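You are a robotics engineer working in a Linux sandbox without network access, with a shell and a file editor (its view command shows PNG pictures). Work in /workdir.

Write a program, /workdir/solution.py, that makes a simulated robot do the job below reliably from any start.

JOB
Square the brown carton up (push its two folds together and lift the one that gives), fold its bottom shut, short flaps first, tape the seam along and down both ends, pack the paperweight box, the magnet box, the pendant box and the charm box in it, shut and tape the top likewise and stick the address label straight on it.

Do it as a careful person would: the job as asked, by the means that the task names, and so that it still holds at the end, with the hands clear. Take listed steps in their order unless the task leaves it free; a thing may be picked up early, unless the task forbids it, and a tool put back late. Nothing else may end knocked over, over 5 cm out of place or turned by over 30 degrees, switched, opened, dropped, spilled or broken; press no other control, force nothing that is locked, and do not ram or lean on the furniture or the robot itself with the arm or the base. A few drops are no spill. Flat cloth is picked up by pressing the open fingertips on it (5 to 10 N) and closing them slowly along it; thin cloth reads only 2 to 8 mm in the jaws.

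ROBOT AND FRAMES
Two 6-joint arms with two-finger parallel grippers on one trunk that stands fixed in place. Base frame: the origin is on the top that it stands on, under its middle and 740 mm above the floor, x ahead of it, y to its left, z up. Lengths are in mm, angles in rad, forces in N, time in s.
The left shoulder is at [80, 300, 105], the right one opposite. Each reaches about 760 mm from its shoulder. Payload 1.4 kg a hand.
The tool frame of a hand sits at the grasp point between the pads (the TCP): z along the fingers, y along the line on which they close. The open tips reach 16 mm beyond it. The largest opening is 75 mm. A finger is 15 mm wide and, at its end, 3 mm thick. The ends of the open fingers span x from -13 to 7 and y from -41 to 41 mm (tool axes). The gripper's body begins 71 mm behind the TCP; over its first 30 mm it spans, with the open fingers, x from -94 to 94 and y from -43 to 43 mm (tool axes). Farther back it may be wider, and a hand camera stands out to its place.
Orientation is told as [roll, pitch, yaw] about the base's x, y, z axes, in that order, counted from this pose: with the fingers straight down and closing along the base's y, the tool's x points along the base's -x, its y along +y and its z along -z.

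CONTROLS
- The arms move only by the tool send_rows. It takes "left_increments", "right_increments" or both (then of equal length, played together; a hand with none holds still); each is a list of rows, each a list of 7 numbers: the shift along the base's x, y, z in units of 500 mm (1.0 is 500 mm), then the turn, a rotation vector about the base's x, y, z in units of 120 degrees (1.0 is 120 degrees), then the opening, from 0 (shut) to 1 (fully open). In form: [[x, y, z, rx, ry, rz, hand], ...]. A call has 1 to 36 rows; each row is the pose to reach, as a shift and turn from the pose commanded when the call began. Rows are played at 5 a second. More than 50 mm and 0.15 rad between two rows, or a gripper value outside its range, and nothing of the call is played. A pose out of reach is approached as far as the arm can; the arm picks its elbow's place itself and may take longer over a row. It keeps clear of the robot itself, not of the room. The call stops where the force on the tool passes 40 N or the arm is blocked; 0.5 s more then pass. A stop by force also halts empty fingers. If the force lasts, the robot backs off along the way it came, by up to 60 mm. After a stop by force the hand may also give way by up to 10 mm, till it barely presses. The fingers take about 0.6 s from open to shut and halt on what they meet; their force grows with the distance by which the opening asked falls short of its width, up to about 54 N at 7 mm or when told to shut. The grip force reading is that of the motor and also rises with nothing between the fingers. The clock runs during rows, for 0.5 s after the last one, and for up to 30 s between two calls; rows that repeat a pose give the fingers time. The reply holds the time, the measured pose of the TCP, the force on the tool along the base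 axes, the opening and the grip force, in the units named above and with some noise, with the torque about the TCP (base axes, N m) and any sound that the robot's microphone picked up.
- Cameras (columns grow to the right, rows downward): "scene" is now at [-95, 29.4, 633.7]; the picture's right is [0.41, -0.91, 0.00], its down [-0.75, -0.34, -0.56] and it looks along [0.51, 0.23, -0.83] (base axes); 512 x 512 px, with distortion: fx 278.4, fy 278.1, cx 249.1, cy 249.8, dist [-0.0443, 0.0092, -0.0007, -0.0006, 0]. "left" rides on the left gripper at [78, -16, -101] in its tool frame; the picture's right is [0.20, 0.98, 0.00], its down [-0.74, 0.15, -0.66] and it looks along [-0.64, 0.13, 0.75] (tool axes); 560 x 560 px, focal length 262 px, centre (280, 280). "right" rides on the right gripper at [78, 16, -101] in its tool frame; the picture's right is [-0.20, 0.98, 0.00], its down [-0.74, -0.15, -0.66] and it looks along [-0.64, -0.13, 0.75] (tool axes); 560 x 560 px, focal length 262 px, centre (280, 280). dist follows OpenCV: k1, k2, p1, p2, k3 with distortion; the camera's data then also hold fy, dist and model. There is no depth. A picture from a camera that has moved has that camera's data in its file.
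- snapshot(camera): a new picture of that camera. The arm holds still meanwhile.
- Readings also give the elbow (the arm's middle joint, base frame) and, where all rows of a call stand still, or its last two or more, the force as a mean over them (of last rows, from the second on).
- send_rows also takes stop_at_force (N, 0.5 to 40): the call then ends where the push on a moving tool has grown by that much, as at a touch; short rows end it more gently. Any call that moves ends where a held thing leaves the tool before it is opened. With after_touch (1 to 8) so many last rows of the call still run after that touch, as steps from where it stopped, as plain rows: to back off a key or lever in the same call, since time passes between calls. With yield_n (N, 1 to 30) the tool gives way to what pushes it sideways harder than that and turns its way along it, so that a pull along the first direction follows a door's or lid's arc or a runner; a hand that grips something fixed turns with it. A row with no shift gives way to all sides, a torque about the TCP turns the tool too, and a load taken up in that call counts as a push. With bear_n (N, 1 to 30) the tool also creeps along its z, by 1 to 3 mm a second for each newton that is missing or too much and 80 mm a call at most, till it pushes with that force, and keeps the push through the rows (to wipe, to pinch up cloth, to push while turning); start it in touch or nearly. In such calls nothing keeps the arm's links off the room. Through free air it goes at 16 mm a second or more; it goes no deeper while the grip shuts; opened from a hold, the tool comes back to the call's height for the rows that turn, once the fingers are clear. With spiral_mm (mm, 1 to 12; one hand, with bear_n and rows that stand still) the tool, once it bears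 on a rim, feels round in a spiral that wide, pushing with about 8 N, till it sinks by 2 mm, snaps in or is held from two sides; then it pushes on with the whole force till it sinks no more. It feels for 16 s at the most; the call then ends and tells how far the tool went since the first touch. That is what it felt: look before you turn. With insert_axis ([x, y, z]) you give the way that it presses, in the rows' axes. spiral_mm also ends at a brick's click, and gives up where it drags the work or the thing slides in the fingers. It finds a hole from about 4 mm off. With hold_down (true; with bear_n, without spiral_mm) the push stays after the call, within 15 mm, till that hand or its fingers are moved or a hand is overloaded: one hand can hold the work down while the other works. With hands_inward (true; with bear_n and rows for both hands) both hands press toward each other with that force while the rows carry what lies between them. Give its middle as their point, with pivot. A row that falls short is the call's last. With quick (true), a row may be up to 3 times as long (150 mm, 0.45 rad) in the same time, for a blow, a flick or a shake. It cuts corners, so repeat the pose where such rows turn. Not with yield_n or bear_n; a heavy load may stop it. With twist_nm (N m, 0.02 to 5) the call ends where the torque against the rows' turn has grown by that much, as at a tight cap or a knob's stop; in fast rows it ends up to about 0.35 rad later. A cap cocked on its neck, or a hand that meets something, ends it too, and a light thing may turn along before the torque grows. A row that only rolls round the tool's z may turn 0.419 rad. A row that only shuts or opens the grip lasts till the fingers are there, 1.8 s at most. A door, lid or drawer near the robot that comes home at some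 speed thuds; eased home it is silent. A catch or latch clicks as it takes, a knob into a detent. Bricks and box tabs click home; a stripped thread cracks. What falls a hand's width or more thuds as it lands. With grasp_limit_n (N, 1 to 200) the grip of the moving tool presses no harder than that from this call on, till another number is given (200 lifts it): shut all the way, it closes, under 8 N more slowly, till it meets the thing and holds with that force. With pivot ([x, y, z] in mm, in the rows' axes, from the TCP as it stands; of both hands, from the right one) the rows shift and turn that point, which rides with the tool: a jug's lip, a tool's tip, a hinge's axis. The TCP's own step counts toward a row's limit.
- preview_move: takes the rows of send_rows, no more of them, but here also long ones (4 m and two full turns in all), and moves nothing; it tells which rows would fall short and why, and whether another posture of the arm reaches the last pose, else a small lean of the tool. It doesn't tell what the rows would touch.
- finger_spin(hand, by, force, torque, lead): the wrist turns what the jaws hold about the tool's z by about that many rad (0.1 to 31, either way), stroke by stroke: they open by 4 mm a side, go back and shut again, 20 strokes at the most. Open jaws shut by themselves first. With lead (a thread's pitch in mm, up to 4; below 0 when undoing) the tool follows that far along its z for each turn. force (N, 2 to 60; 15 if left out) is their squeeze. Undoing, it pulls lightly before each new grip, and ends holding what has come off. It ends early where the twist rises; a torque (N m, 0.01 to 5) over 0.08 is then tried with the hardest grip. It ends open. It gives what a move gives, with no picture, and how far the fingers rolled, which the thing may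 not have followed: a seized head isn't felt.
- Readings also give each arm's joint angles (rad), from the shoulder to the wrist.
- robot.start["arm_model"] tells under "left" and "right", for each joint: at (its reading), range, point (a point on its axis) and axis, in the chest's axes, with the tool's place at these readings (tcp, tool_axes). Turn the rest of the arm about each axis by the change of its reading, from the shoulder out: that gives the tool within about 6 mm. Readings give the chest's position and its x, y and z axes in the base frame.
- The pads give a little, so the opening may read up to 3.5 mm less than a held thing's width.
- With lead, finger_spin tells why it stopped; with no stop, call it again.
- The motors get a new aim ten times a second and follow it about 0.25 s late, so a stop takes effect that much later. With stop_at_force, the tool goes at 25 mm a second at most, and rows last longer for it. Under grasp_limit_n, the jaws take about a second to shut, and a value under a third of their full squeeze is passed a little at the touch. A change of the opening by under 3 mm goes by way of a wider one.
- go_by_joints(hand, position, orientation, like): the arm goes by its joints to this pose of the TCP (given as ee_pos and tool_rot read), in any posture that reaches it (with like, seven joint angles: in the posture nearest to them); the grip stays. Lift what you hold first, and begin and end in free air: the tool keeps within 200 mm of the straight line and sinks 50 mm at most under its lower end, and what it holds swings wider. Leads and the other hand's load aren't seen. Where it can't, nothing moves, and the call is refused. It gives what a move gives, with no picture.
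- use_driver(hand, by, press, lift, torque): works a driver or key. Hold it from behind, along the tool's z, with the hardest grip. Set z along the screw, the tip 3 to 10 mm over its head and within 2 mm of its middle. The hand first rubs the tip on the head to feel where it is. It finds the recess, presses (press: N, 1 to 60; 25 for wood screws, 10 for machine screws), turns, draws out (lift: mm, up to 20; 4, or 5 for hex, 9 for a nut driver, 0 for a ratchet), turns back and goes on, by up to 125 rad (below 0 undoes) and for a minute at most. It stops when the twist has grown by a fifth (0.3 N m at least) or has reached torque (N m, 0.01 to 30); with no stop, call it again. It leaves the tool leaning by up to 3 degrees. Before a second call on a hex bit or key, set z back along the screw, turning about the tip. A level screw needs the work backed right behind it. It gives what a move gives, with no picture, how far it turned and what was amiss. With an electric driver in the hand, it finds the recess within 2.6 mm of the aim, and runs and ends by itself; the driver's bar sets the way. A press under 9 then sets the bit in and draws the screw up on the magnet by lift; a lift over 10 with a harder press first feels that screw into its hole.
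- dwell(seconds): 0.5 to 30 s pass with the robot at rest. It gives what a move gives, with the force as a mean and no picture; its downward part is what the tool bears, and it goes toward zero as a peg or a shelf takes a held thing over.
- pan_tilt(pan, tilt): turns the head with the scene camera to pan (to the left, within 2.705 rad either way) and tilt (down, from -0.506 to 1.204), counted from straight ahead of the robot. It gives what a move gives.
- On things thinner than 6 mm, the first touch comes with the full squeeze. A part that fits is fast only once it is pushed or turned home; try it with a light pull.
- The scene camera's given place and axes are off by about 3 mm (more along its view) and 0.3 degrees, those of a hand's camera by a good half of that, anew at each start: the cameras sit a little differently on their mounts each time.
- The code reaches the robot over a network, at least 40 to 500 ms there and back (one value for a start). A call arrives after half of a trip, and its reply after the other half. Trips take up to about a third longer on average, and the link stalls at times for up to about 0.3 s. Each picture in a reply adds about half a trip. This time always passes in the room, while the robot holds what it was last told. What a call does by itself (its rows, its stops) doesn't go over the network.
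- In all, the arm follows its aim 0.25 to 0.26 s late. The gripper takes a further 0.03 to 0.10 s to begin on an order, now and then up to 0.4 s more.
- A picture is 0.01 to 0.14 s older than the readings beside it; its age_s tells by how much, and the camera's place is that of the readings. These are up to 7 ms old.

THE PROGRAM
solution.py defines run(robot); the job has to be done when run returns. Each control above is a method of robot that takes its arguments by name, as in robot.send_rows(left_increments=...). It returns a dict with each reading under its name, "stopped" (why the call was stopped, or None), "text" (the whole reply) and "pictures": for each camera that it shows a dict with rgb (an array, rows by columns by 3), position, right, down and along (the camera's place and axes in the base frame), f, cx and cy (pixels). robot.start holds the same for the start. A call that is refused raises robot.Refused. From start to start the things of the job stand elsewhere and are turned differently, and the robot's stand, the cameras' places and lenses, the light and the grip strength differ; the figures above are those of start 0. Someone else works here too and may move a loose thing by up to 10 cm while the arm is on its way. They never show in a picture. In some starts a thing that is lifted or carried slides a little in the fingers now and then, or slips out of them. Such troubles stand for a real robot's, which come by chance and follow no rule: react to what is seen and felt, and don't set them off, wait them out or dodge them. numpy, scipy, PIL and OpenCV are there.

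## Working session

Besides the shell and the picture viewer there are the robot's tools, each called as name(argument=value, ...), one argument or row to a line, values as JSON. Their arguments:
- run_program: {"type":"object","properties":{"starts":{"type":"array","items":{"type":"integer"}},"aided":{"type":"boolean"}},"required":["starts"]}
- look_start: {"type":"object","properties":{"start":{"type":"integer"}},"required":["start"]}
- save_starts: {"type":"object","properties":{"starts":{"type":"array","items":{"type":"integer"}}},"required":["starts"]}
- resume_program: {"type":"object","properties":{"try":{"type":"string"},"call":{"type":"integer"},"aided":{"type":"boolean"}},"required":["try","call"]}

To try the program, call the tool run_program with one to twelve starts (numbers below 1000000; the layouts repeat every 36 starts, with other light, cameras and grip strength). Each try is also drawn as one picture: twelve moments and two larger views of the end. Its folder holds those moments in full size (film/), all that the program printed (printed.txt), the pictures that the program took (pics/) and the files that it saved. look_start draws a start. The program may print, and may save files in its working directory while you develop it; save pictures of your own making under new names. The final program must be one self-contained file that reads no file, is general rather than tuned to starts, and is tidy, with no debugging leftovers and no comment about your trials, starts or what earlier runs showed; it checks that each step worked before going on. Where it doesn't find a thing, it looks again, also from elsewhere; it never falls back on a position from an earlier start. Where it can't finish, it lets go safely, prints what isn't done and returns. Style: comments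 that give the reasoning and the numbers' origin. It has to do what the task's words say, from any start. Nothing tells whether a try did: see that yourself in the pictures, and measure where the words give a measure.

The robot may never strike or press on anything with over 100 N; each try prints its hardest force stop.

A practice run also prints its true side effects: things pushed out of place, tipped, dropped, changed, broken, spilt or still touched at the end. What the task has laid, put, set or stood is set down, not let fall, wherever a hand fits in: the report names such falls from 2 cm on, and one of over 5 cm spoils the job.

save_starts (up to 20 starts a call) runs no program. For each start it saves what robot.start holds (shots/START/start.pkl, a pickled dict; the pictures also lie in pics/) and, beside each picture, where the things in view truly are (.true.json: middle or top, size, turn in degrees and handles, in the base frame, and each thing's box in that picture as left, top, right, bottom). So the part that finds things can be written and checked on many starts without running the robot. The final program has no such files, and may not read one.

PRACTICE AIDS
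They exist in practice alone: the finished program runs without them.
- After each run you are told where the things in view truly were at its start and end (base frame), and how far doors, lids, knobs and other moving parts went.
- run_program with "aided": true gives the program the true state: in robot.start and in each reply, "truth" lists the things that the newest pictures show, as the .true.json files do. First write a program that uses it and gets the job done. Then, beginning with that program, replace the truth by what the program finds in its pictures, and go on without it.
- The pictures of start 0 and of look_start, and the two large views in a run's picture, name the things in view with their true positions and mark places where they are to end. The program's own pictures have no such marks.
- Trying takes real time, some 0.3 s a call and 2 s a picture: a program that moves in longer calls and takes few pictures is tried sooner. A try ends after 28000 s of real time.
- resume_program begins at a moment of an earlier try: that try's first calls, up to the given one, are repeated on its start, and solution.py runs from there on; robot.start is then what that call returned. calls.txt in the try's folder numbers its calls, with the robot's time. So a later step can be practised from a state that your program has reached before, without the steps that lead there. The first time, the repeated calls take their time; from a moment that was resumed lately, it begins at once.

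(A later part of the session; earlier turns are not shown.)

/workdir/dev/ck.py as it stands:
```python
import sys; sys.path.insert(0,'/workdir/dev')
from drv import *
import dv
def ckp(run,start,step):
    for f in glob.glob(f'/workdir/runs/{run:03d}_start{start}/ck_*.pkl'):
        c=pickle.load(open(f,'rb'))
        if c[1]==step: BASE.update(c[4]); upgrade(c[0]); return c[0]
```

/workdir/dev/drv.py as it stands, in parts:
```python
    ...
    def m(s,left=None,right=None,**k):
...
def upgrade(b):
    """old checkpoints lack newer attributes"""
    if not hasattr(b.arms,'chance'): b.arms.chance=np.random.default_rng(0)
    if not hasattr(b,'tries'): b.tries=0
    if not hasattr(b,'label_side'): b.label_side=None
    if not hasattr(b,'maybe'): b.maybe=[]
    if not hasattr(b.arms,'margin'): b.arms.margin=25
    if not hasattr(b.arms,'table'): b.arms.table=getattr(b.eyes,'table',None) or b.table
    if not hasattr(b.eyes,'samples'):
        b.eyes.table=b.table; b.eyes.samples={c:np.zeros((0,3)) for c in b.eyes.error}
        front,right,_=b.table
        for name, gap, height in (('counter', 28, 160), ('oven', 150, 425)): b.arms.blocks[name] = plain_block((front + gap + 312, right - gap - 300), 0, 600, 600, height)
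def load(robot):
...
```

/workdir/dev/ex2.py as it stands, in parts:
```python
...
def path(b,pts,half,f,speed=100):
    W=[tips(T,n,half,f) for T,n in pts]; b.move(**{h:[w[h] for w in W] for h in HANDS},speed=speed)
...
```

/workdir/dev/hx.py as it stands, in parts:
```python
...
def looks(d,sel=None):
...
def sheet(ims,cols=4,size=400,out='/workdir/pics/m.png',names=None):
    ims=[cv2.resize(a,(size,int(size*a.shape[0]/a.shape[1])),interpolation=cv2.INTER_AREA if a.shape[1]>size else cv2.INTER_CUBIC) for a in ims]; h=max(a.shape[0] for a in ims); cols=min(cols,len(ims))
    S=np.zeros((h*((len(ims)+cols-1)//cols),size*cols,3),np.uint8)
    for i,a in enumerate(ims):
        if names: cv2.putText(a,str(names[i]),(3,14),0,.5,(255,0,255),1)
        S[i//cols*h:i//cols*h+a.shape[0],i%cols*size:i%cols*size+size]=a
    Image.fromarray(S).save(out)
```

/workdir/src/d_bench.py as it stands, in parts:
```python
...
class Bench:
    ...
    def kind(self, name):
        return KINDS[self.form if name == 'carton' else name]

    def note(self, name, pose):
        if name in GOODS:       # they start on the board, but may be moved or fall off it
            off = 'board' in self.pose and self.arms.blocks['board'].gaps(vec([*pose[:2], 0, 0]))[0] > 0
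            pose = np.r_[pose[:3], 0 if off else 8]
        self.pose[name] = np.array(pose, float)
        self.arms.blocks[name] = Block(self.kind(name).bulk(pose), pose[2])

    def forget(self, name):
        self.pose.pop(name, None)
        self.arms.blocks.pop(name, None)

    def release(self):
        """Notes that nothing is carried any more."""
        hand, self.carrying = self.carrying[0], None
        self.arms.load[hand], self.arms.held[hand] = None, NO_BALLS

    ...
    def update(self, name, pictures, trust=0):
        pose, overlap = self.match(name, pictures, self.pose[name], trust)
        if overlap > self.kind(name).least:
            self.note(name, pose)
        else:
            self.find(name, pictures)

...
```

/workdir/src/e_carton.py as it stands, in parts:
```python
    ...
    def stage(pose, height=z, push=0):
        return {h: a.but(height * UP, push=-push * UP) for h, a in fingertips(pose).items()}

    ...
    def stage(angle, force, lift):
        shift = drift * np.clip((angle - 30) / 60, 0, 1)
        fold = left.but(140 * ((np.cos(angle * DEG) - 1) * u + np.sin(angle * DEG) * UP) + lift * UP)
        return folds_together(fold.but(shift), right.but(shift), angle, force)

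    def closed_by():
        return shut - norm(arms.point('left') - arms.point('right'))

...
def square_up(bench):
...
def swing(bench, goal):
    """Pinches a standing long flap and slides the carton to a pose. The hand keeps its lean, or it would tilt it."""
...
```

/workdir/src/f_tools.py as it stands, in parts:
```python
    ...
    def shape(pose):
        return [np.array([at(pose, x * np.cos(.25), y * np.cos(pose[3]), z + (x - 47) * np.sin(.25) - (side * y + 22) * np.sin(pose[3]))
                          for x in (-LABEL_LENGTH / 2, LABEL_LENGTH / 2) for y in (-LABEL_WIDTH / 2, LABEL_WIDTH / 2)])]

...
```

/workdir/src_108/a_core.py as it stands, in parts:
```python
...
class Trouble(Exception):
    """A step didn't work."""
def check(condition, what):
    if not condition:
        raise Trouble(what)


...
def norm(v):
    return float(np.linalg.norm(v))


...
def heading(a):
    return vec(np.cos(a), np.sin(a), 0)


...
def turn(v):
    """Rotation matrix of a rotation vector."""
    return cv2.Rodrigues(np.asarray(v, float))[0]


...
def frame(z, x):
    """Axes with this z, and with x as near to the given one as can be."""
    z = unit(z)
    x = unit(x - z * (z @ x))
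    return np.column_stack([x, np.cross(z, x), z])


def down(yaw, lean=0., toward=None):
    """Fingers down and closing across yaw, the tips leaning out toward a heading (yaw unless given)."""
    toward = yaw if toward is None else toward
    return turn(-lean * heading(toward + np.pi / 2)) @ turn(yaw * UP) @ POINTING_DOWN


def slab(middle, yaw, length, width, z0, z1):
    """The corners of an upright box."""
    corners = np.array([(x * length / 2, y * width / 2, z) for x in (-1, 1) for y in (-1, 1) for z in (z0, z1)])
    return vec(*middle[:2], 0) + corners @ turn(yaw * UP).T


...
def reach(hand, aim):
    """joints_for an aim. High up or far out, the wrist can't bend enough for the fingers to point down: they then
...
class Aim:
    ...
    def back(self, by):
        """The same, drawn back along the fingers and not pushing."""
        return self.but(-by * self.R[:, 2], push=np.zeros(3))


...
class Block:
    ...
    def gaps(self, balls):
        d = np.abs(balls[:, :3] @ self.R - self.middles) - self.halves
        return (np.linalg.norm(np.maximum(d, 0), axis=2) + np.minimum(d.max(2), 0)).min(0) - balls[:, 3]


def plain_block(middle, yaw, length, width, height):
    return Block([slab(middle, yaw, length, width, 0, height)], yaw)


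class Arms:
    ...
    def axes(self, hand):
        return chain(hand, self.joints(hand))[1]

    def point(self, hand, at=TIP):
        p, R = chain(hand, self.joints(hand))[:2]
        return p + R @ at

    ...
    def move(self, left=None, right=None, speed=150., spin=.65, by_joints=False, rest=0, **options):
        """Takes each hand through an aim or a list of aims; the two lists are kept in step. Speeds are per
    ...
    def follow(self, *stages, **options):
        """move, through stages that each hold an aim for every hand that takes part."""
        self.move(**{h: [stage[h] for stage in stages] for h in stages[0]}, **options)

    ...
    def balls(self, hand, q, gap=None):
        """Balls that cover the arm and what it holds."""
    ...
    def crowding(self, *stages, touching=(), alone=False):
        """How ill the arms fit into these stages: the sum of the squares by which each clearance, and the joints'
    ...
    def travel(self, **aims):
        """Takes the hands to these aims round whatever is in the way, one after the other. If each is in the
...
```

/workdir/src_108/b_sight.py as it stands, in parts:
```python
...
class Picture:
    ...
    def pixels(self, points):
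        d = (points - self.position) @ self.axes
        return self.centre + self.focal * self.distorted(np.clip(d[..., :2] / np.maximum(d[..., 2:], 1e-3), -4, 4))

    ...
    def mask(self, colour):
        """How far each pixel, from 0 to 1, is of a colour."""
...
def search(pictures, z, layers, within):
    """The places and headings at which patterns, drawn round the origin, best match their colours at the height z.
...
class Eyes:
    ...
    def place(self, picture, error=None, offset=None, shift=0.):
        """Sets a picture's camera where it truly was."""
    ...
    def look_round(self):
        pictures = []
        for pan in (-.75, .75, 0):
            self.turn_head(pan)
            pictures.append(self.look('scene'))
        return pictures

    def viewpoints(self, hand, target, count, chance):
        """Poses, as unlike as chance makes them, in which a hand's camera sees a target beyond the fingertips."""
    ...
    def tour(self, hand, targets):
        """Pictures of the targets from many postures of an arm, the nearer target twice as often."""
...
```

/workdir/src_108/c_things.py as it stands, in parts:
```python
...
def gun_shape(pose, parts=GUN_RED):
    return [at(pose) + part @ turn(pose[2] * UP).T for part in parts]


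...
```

View /workdir/pics/m.png

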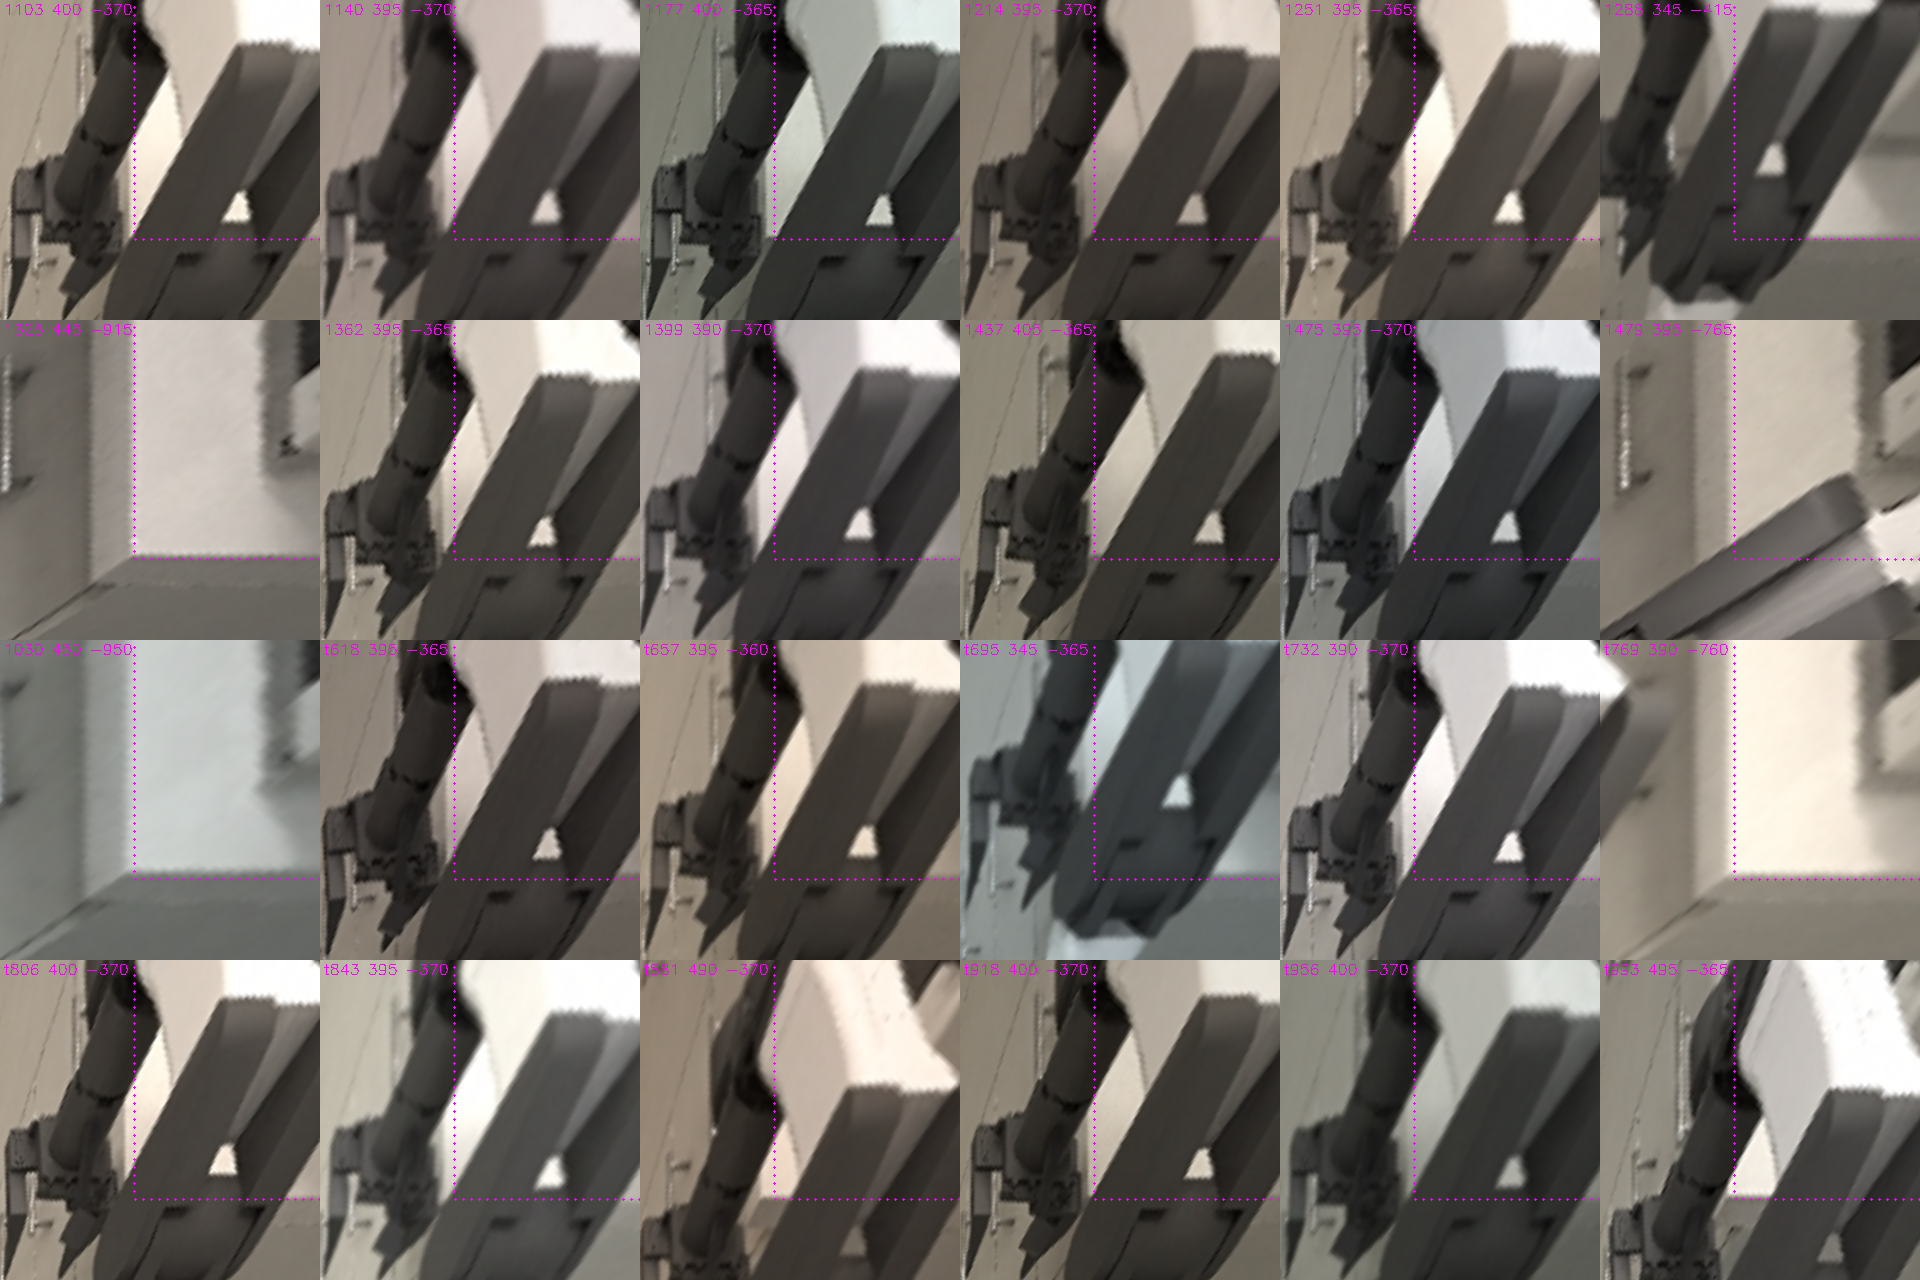

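```bash
cd /workdir && cat > /tmp/a.py <<'E'
import sys; sys.path.insert(0,'/workdir/dev')
from drv import *
d='/workdir/runs/108_start1140'
for f in sorted(glob.glob(d+'/ck_*.pkl')):
    b,i,n,T,base=pickle.load(open(f,'rb'))
    if i==9: break
BASE.update(base); arms=b.arms
L=looks(d,lambda m:m['n'] in (333,334))
aim=Aim((375,-335,91),down(14*DEG),75); q,_=reach('right',aim); B=arms.balls('right',q,75)
print((arms.offset['right']/DEG).round(1))
g=arms.blocks['counter'].gaps(B); print(g.round())
ims=[]
for p in L:
    im=cv2.resize(p.rgb,None,fx=2,fy=2); front,right,_=arms.table
    for bb in B[:20]:
        pts=bb[:3]+bb[3]*CIRCLE@frame(bb[:3]-p.position,vec(.3,.5,.8)).T
        cv2.polylines(im,[(p.pixels(pts)*2).astype(np.int32)],True,(0,255,0),1)
    c=slab((front+28+312,right-28-300),0,600,600,160,160)[::2][[0,1,3,2]]
    pts=np.vstack([np.linspace(c[i],c[(i+1)%4],160) for i in range(4)])
    ok=(pts-p.position)@p.axes[:,2]>10
    for u in p.pixels(pts[ok]): cv2.circle(im,tuple((u*2).astype(int)),1,(255,0,255),-1)
    ims.append(im if p.camera!='scene' else im[230:560,300:630].copy())
sheet(ims,cols=2,size=950,names=[str(p.n) for p in L])
E
python /tmp/a.py
```

```text
[0.2 1.  0.3 0.5 0.9 0.6]
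[113. 106.  96.  97. 108.  46.  35.  18.  19.  31.  41.  85.  32.  79.  38.  85.  67. 100. 109. 118. 143.  89. 128. 162. 186. 210. 235. 262. 274. 323. 298. 297. 294. 299. 312. 316. 328.]
```

View /workdir/pics/m.png

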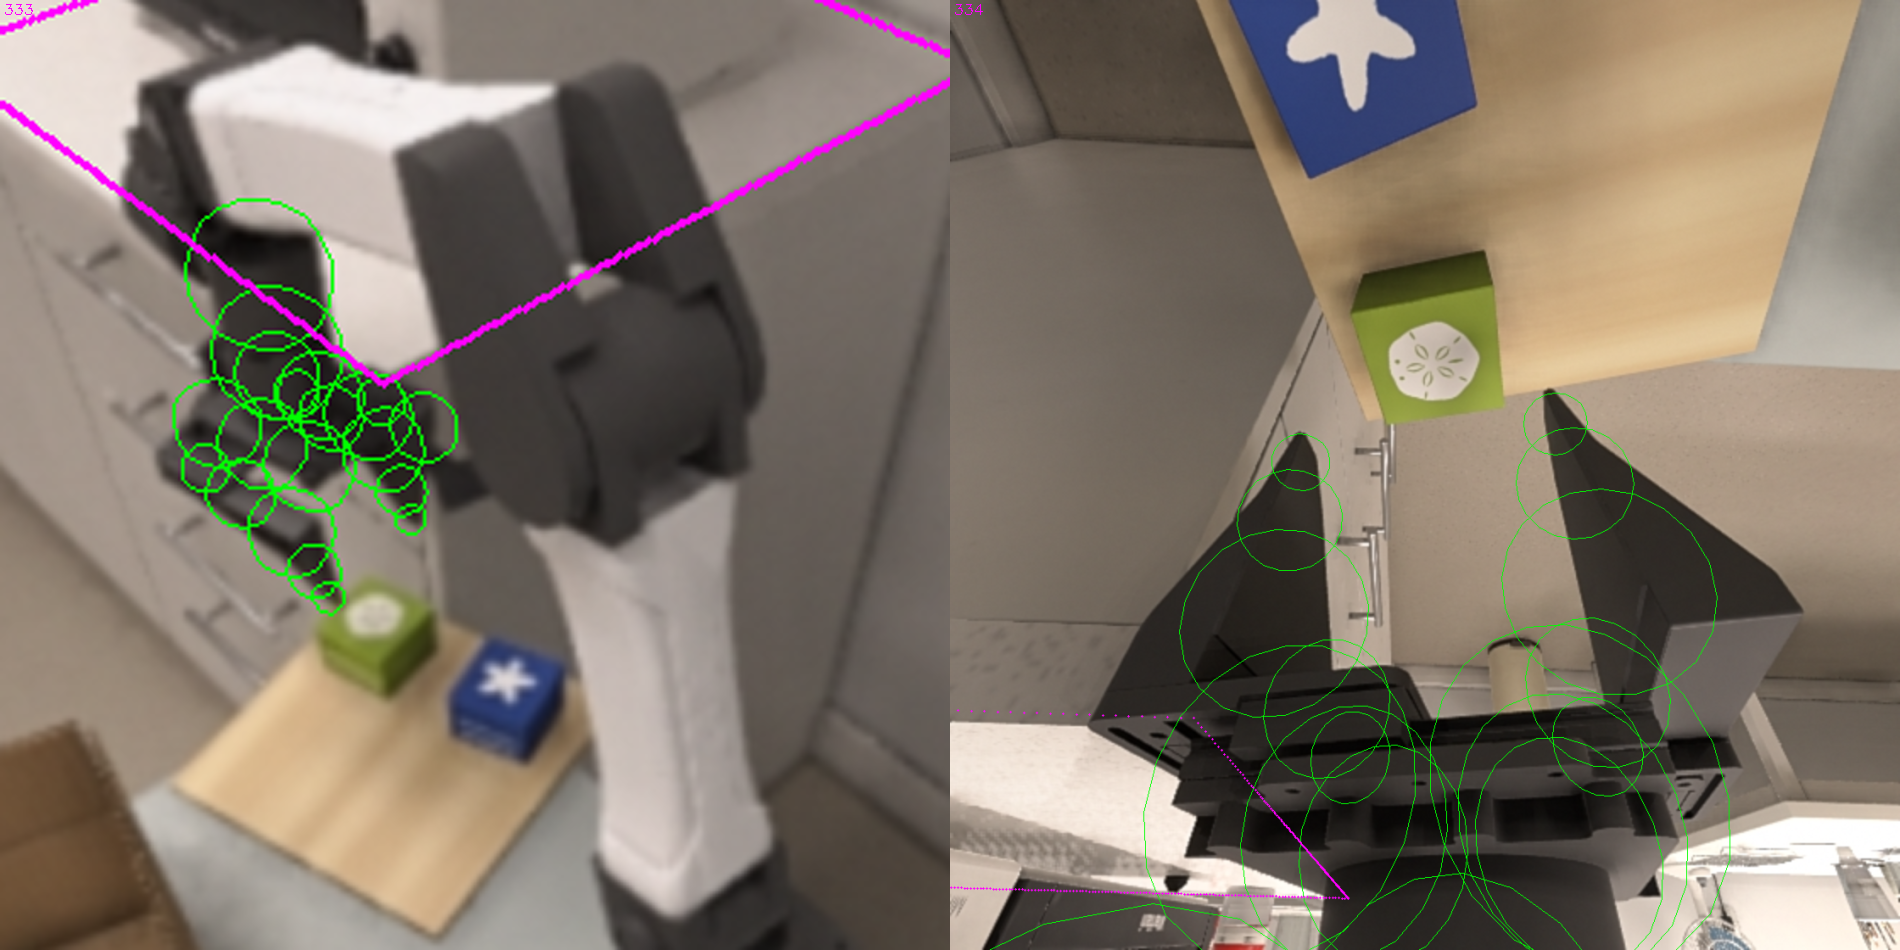

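```bash
cd /workdir && for f in $(grep -l "held thing left" runs/*/log.txt); do echo "== $f"; awk '/FAILED.*held thing left/{print substr($0,1,60); n=1} n&&/^REVIEW/{r=1} r&&/tilt [1-9]/{print "    ",substr($0,1,110)} r&&/^====/{r=0;n=0}' $f; done 2>/dev/null | head -70
```

```text
== runs/100_start110/log.txt
FAILED square_up:188 set_creases:178 move:304 play:345 check
== runs/102_start110/log.txt
== runs/103_start110/log.txt
FAILED square_up:191 open_carton:144 follow:308 move:304 pla
== runs/104_start110/log.txt
FAILED square_up:194 set_creases:182 move:304 play:345 check
== runs/105_start618/log.txt
FAILED pack:282 pack_one:264 move:304 play:345 check:27 Trou
FAILED tidy_up:439 put_gun:65 travel:471 move:304 play:345 c
== runs/105_start806/log.txt
FAILED tape:226 roll_tape:124 hold_shut:106 travel:471 move:
== runs/105_start843/log.txt
FAILED tape:226 roll_tape:124 hold_shut:106 travel:471 move:
== runs/105_start918/log.txt
FAILED pack:282 pack_one:265 travel:471 move:304 play:345 ch
        charm box [ 382. -327.] 30.0 | [398.0, -330.0, -720.0] -74.0 tilt 180
        charm box [ 382. -327.] 30.0 | [398.0, -330.0, -720.0] -74.0 tilt 180
        charm box [ 382. -327.] 30.0 | [398.0, -330.0, -720.0] -74.0 tilt 180
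        charm box [ 382. -327.] 30.0 | [398.0, -330.0, -720.0] -74.0 tilt 180
== runs/107_start918/log.txt
FAILED pack:282 pack_one:265 travel:476 move:305 play:346 ch
== runs/108_start1251/log.txt
FAILED tape:226 roll_tape:124 hold_shut:106 travel:476 move:
        gun [158. 573.] [-178.] | [170.0, 597.0, 46.0] -175.0 tilt 90
```

```bash
cd /workdir && cat dev/ed.py && cat > /tmp/e.py <<'E'
import sys; sys.path.insert(0,'/workdir/dev')
from ed import R
# --- squaring: tighter checks, flat stays a possibility
R('e','''    def closed_by():
        return shut - norm(arms.point('left') - arms.point('right'))

    arms.follow(stage(0, 10, 0))
''','''    def closed_by():
        """A hand that has lost its fold springs on by 35 mm or more, which must not be taken for the carton's giving."""
        check(max(norm(arms.point(h) - arms.aim[h].p) for h in HANDS) < 26, 'a fold has slipped from its finger')
        return shut - norm(arms.point('left') - arms.point('right'))

    bench.maybe = [('tube', np.r_[middle[:2], pose[2]])]
    arms.follow(stage(0, 10, 0))
''')
R('e','''    if abs(bench.pose['carton'][3] - np.pi / 2) > 22 * DEG:
        square_up(bench)''','''    if bench.form == 'flat' or abs(bench.pose['carton'][3] - np.pi / 2) > 22 * DEG:
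        square_up(bench)''')
R('d','''            elif form == 'tube':
                for slope''','''            elif form == 'tube':
                yield 'flat', np.r_[at(pose, (FLAT - LONG) / 2)[:2], pose[2]]
                for slope''')
R('d','''            fits.append((overlap, self.form, pose))
''','''            if self.form != 'tube' or 7 * DEG < pose[3] < 140 * DEG:      # the flat carton is as high as a tube at 5 degrees
                fits.append((overlap, self.form, pose))
''')
# --- the counter
R('d','''(('counter', 28, 160), ('oven', 150, 425)):''','''(('counter', 14, 160), ('oven', 150, 425)):''')
# --- a fallen gun
R('b','''        if colour == 'table':
''','''        if colour == 'gun':
            return np.maximum(self.mask('red'), self.mask('roll'))
        if colour == 'table':
''')
R('c','''LABEL_LENGTH, LABEL_WIDTH,''','''def fallen_gun(pose, edge):
    """The handle and the roll, lying (edge 0) or standing on the handle's end and the roller (1) or the roll (-1)."""
    nose_up, height = {0: (0, 29), 1: (7, 46), -1: (21, 48)}[edge]
    R = turn(-nose_up * DEG * Y) @ turn(edge * np.pi / 2 * X)
    return gun_shape(pose, [(part - 29 * UP) @ R.T + height * UP for part in (GUN_RED[0], GUN_ROLL)])


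LABEL_LENGTH, LABEL_WIDTH,''')
R('d','''        self.carrying = None                # the hand,''','''        self.gun_fell = None                # where, till it is found lying as it should
        self.carrying = None                # the hand,''')
R('f','''def make_room(bench):''','''def how_gun_lies(bench, pictures):
    """The fallen gun's pose and edge. Its handle looks the same however it lies, so the search starts from that."""
    front, right, left = bench.arms.table
    others = [part for name, pose in bench.pose.items() for part in bench.kind(name).bulk(pose) if name != 'label']
    fits = []
    for spot in search(pictures, 30, [('red', [slab((0, 0), 0, 130, 22, 0, 0)], [])], (0, front, right, left)):
        for edge, a in itertools.product((0, 1, -1), (spot[2], spot[2] + np.pi)):
            guess = np.r_[(spot + 88 * heading(a))[:2], a]
            fits.append((*fit(pictures, 'gun', lambda pose: fallen_gun(pose, edge), guess, (1, 1, .008), others), edge))
    pose, overlap, edge = max(fits, key=lambda option: option[1])
    print('gun lies', [(p[:2].round(), round(p[2] / DEG), round(o, 2), e) for p, o, e in sorted(fits, key=lambda o: -o[1])[:5]])  #DEV
    check(overlap > .6, 'the fallen gun is not to be seen')
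    return pose, edge


def recover_gun(bench):
    """Looks for the gun from all round. If it stands on an edge, a fingertip at the top of the roll tips it back."""
    arms = bench.arms
    for _ in range(3):
        pictures = bench.eyes.tour('left', [bench.gun_fell] * 2, (3, 2))
        arms.travel(left=AHEAD['left'].but(80 * UP))
        pose, edge = how_gun_lies(bench, pictures + bench.eyes.look_round())
        if not edge:
            bench.note('gun', pose)
            bench.gun_fell = None
            return
        arms.blocks['gun'] = plain_block(pose, pose[2], 310, 60, 115)
        roll = fallen_gun(pose, edge)[1].mean(0)

        def way(yaw):
            return [Aim(roll + x * edge * heading(pose[2] + np.pi / 2) + z * UP, down(pose[2] + yaw), 0)
                    for x, z in ((-55, 90), (-55, 30), (45, 30), (45, 90))]

        hand, yaw = min(itertools.product(HANDS, np.arange(4) * np.pi / 2), key=lambda option: arms.crowding(
            *({option[0]: aim} for aim in way(option[1])), touching=('gun',)))
        arms.travel(**{hand: way(yaw)[0]})
        arms.move(**{hand: way(yaw)[1:]}, speed=50)
        bench.gun_fell = roll * LEVEL
        arms.blocks['gun'] = plain_block(pose, pose[2], 310, 260, 115)
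    raise Trouble('the fallen gun does not lie down')


def make_room(bench):''')
R('b','''    def tour(self, hand, targets):
        """Pictures of the targets from many postures of an arm, the nearer target twice as often."""''','''    def tour(self, hand, targets, counts=(9, 5)):
        """Pictures of two targets from many postures of an arm, the nearer target more often."""''')
R('b','''self.viewpoints(hand, near, 9, chance) + self.viewpoints(hand, far, 5, chance)''','''self.viewpoints(hand, near, counts[0], chance) + self.viewpoints(hand, far, counts[1], chance)''')
R('g','''        bench.release()
        bench.note(name, np.r_[arms.point(hand)[:2], pose[2:]])
''','''        bench.release()
        if name == 'gun':
            bench.gun_fell = arms.point(hand) * LEVEL
            arms.blocks[name] = plain_block(bench.gun_fell, 0, 300, 300, 115)
        else:
            bench.note(name, np.r_[arms.point(hand)[:2], pose[2:]])
''')
R('g','''                if bench.tries and 'carton' in bench.pose:''','''                if bench.gun_fell is not None:
                    recover_gun(bench)
                    bench.arms.travel(**PARK)
                if bench.tries and 'carton' in bench.pose:''')
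# --- a good that has slipped into the carton
R('d','''        self.packed = []
''','''        self.packed = {}                    # the goods in the carton, with their slots
''')
R('f','''def slot_aim(''','''# Two goods go along each long wall, as far toward the far end as the gripper's body allows. That leaves the near
# end free for overbending its short flap. A slot is the side, and where along the seam the hand comes in and ends.
SLOTS = [(side, *xs) for side in (1, -1) for xs in ((30, 50), (-30, -12))]


def slot_aim(''')
R('f','''def pack_one(bench, name):
    """Two goods go along each long wall, as far toward the far end as the gripper's body allows. That leaves
    the near end free for overbending its short flap."""
    arms = bench.arms
    side, (x0, x1) = 1 - 2 * (len(bench.packed) // 2), ((30, 50), (-30, -12))[len(bench.packed) % 2]
''','''def free_slots(bench):
    return [slot for slot in SLOTS if slot not in bench.packed.values()]


def pack_one(bench, name):
    arms = bench.arms
    side, x0, x1 = slot = free_slots(bench)[0]
''')
R('f','''    check(arms.point('right')[2] < 62, f'the {name} does not go down into the carton')''','''    highest = 76 if bench.tries else 62     # it may have to rest on a good that has slipped in; there is room for two
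    check(arms.point('right')[2] < highest, f'the {name} does not go down into the carton')''')
R('f','''    bench.packed.append(name)
''','''    bench.packed[name] = slot
''')
R('f','''    if not bench.packed:
        swing(''','''    carton = bench.pose['carton']
    inside = plain_block(carton, carton[2], LONG, SHORT, BODY)
    for name in GOODS:      # one that has slipped from the fingers may have landed in the carton
        if name in bench.pose and inside.gaps(vec([*bench.pose[name][:2], 0, 0]))[0] < -10:
            bench.packed[name] = min(free_slots(bench), key=lambda slot: norm(at(carton, slot[2], 45 * slot[0]) - at(bench.pose[name])))
            bench.forget(name)
    if not bench.packed:
        swing(''')
E
python /tmp/e.py && sed -i "s/    if not hasattr(b,'tries'): b.tries=0/    if not hasattr(b,'tries'): b.tries=0\n    if not hasattr(b,'gun_fell'): b.gun_fell=None\n    if isinstance(b.packed,list): b.packed=dict(zip(b.packed,SLOTS))/" dev/drv.py && cat > /tmp/a.py <<'E'
import sys; sys.path.insert(0,'/workdir/dev')
from ck import *
import time
b=ckp(108,1251,7); b.forget('gun')
d='/workdir/runs/108_start1251'
L=looks(d,lambda m:205<=m['n']<=232); print([(p.n,p.camera) for p in L])
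t=time.time(); print(how_gun_lies(b,[p for p in L if p.n<=222]),time.time()-t)
for s in (1103,1325):
    b=ckp(108,s,1); print(b.pose['gun'][:2],b.pose['gun'][2]/DEG); b.forget('gun')
    L=looks(f'/workdir/runs/108_start{s}',lambda m:m['n']<=45); L=[p for p in L if p.camera=='scene'][:3]+[p for p in L if p.camera=='left'][:5]
    t=time.time(); print(how_gun_lies(b,L),time.time()-t)
E
python /tmp/a.py
```

```text
"""tiny exact-replace helper: from ed import *; R(file, old, new)"""
import glob
def R(f,old,new,n=1):
    p=glob.glob(f'/workdir/src/{f}*.py')[0] if len(f)==1 else f; s=open(p).read()
    assert s.count(old)==n,(f,s.count(old),old); open(p,'w').write(s.replace(old,new))
[0.2 1.  0.3 0.5 0.9 0.6]
[113. 106.  96.  97. 108.  46.  35.  18.  19.  31.  41.  85.  32.  79.  38.  85.  67. 100. 109. 118. 143.  89. 128. 162. 186. 210. 235. 262. 274. 323. 298. 297. 294. 299. 312. 316. 328.]Traceback (most recent call last):
  File "/tmp/e.py", line 35, in <module>
    R('c','''LABEL_LENGTH, LABEL_WIDTH,''','''def fallen_gun(pose, edge):
    ~^^^^^^^^^^^^^^^^^^^^^^^^^^^^^^^^^^^^^^^^^^^^^^^^^^^^^^^^^^^^^^^^^^^^
        """The handle and the roll, lying (edge 0) or standing on the handle's end and the roller (1) or the roll (-1)."""
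        ^^^^^^^^^^^^^^^^^^^^^^^^^^^^^^^^^^^^^^^^^^^^^^^^^^^^^^^^^^^^^^^^^^^^^^^^^^^^^^^^^^^^^^^^^^^^^^^^^^^^^^^^^^^^^^^^^^
    ...<4 lines>...
    
    
    LABEL_LENGTH, LABEL_WIDTH,''')
    ^^^^^^^^^^^^^^^^^^^^^^^^^^^^^^
  File "/workdir/dev/ed.py", line 5, in R
    assert s.count(old)==n,(f,s.count(old),old); open(p,'w').write(s.replace(old,new))
           ^^^^^^^^^^^^^^^
AssertionError: ('c', 2, 'LABEL_LENGTH, LABEL_WIDTH,')
```

```bash
cd /workdir && cp src_108/*.py src/ && python - <<'E'
s=open('/tmp/e.py').read()
s=s.replace("R('c','''LABEL_LENGTH, LABEL_WIDTH,''',","R('c','''LABEL_LENGTH, LABEL_WIDTH, FEEDER_TOP =''',").replace("\n\nLABEL_LENGTH, LABEL_WIDTH,''')","\n\nLABEL_LENGTH, LABEL_WIDTH, FEEDER_TOP =''')")
open('/tmp/e.py','w').write(s)
E
python /tmp/e.py && sed -i "s/    if not hasattr(b,'tries'): b.tries=0/    if not hasattr(b,'tries'): b.tries=0\n    if not hasattr(b,'gun_fell'): b.gun_fell=None\n    if isinstance(b.packed,list): b.packed=dict(zip(b.packed,SLOTS))/" dev/drv.py && cat > /tmp/a.py <<'E'
import sys; sys.path.insert(0,'/workdir/dev')
from ck import *
import time
b=ckp(108,1251,7); b.forget('gun')
d='/workdir/runs/108_start1251'
L=looks(d,lambda m:205<=m['n']<=232); print([(p.n,p.camera) for p in L])
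t=time.time(); print(how_gun_lies(b,[p for p in L if p.n<=222]),time.time()-t)
for s in (1103,1325):
    b=ckp(108,s,1); print(b.pose['gun'][:2],b.pose['gun'][2]/DEG); b.forget('gun')
    L=looks(f'/workdir/runs/108_start{s}',lambda m:m['n']<=45); L=[p for p in L if p.camera=='scene'][:3]+[p for p in L if p.camera=='left'][:5]
    t=time.time(); print(how_gun_lies(b,L),time.time()-t)
E
python /tmp/a.py
```

```text
[(206, 'scene'), (208, 'scene'), (210, 'scene'), (213, 'scene'), (214, 'left'), (218, 'scene'), (220, 'scene'), (222, 'scene'), (225, 'scene'), (226, 'left'), (228, 'scene'), (229, 'left'), (231, 'scene'), (232, 'left')]
gun lies [(array([158., 596.]), 185, np.float64(0.78), -1), (array([158., 596.]), 185, np.float64(0.78), -1), (array([158., 597.]), 186, np.float64(0.77), 1), (array([158., 597.]), 186, np.float64(0.77), 1), (array([157., 605.]), 366, np.float64(0.67), -1)]
(array([158.5, 596.3,   3.2]), -1) 12.274606943130493
[170.4 522.4] -179.39793994463065
gun lies [(array([167., 534.]), 184, np.float64(0.84), 0), (array([167., 534.]), 184, np.float64(0.84), 0), (array([167., 527.]), 200, np.float64(0.71), -1), (array([167., 527.]), 200, np.float64(0.71), -1), (array([167., 527.]), 200, np.float64(0.71), -1)]
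(array([166.7, 534.2,   3.2]), 0) 12.871899604797363
[244.2 -14.8] -179.73216984146433
gun lies [(array([239.,  -9.]), 183, np.float64(0.82), 0), (array([239.,  -9.]), 183, np.float64(0.82), 0), (array([238.,   1.]), 183, np.float64(0.72), 1), (array([238.,   1.]), 183, np.float64(0.72), 1), (array([171., -38.]), 17, np.float64(0.67), 0)]
(array([239. ,  -9.4,   3.2]), 0) 15.34342360496521
```

```bash
cd /workdir && cat > /tmp/b.py <<'E'
import sys; sys.path.insert(0,'/workdir/dev')
from ck import *
ims=[]
def show(p,parts):
    im=cv2.resize(p.rgb,None,fx=2,fy=2); m=cv2.resize(p.mask('gun').astype(np.float32),None,fx=2,fy=2)
    for c in cv2.findContours((m>.5).astype(np.uint8),cv2.RETR_LIST,cv2.CHAIN_APPROX_NONE)[0]: cv2.polylines(im,[c],True,(0,0,255),1)
    for part in parts: cv2.polylines(im,[cv2.convexHull((p.pixels(part)*2).astype(np.int32))],True,(0,255,0),1)
    u=np.clip(p.pixels(np.vstack(parts))*2,0,1100); a=np.maximum(u.min(0)-40,0).astype(int); s=int((u.max(0)+40-a).max()); o=np.zeros((s,s,3),np.uint8); c=im[a[1]:a[1]+s,a[0]:a[0]+s]; o[:c.shape[0],:c.shape[1]]=c; ims.append(o)
b=ckp(108,1251,7)
for p in looks('/workdir/runs/108_start1251',lambda m:m['n'] in(213,214,220,225)): show(p,fallen_gun(vec(170,597,185*DEG),1))
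b=ckp(108,1103,1)
for p in [p for p in looks('/workdir/runs/108_start1103',lambda m:m['n']<=45) if p.camera=='left'][:4]:
    b.eyes.place(p); show(p,fallen_gun(b.pose['gun'],0))
sheet(ims,cols=4,size=450)
E
python /tmp/b.py
```

```text
(no output)
```

View /workdir/pics/m.png

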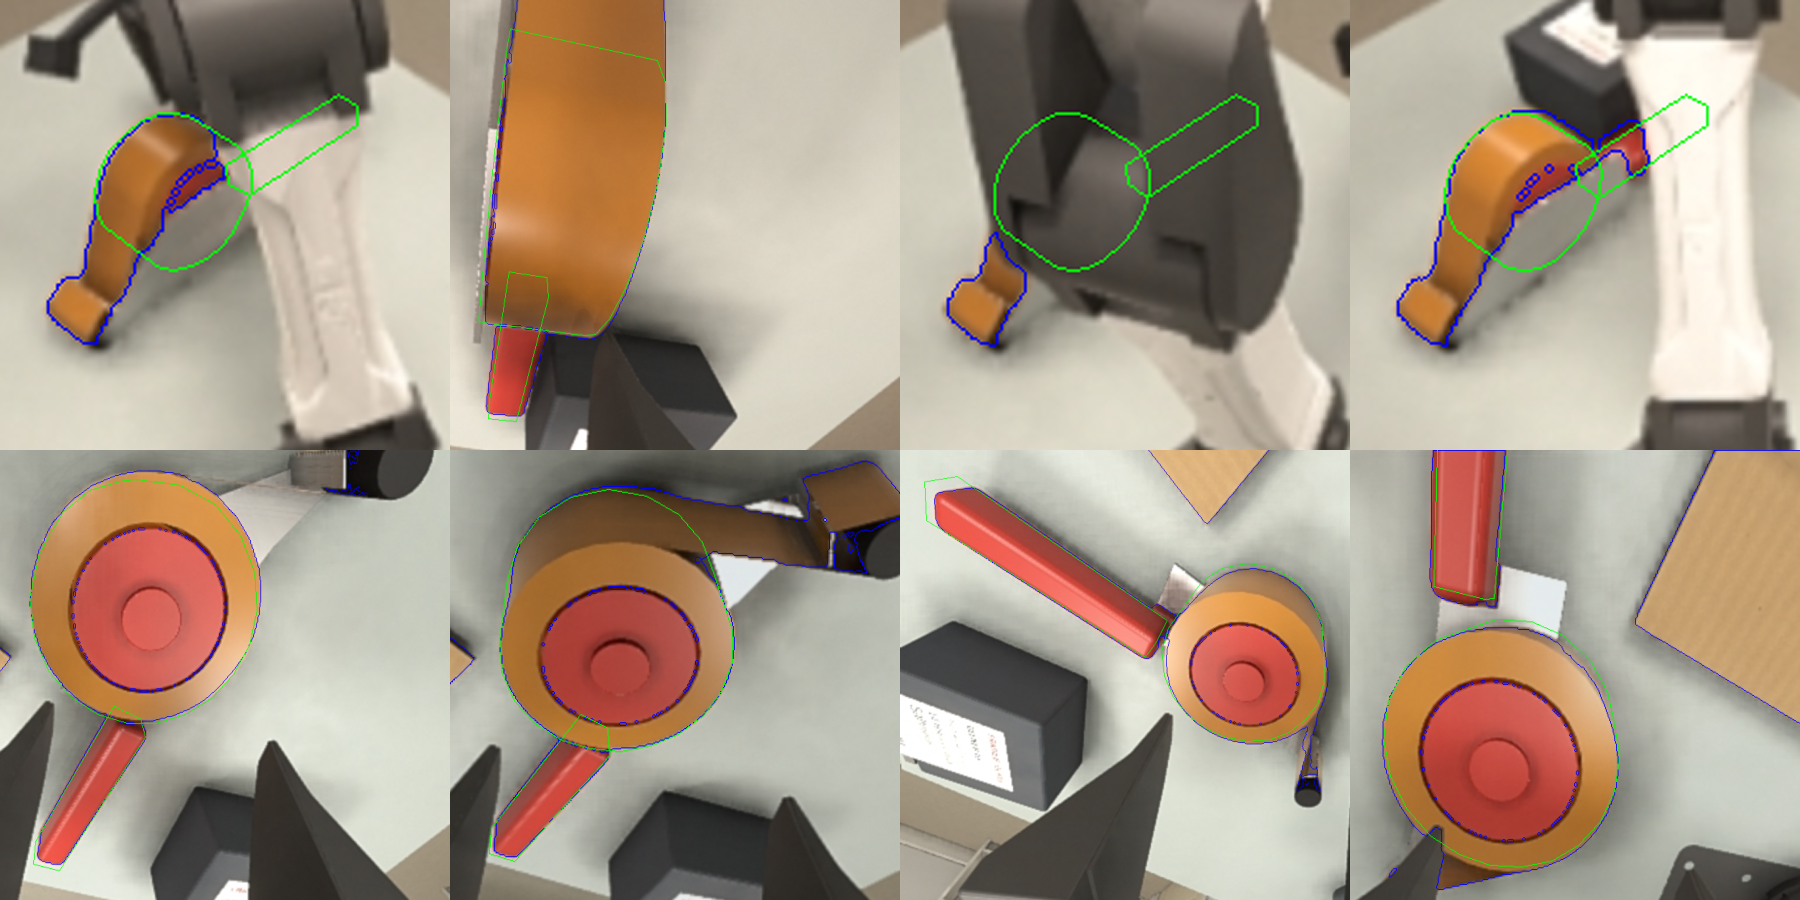

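```bash
cd /workdir && cat > /tmp/b.py <<'E'
import sys; sys.path.insert(0,'/workdir/dev')
from ck import *
b=ckp(108,1103,1)
L=[p for p in looks('/workdir/runs/108_start1103',lambda m:m['n']<=45) if p.camera=='left']
for p in L: b.eyes.place(p)
pose=b.pose['gun']
def shape(v):
    P=[(v[0],v[1]),(v[2],v[3]),(v[4],v[5])]
    return gun_shape(pose,[GUN_RED[0],GUN_ROLL]+[np.array([(*q,z) for q in P[i:i+2] for z in (5,53)]) for i in (0,1)])
print(fit(L,'gun',shape,vec(77,45,135,-25,153,-45),(1,1,1,1,1,1),cells=(5,3,2)))
E
python /tmp/b.py
```

```text
(array([ 79.4,  47.1, 117.6, -25.8, 155.2, -48.3]), np.float64(0.9045669272366722))
```

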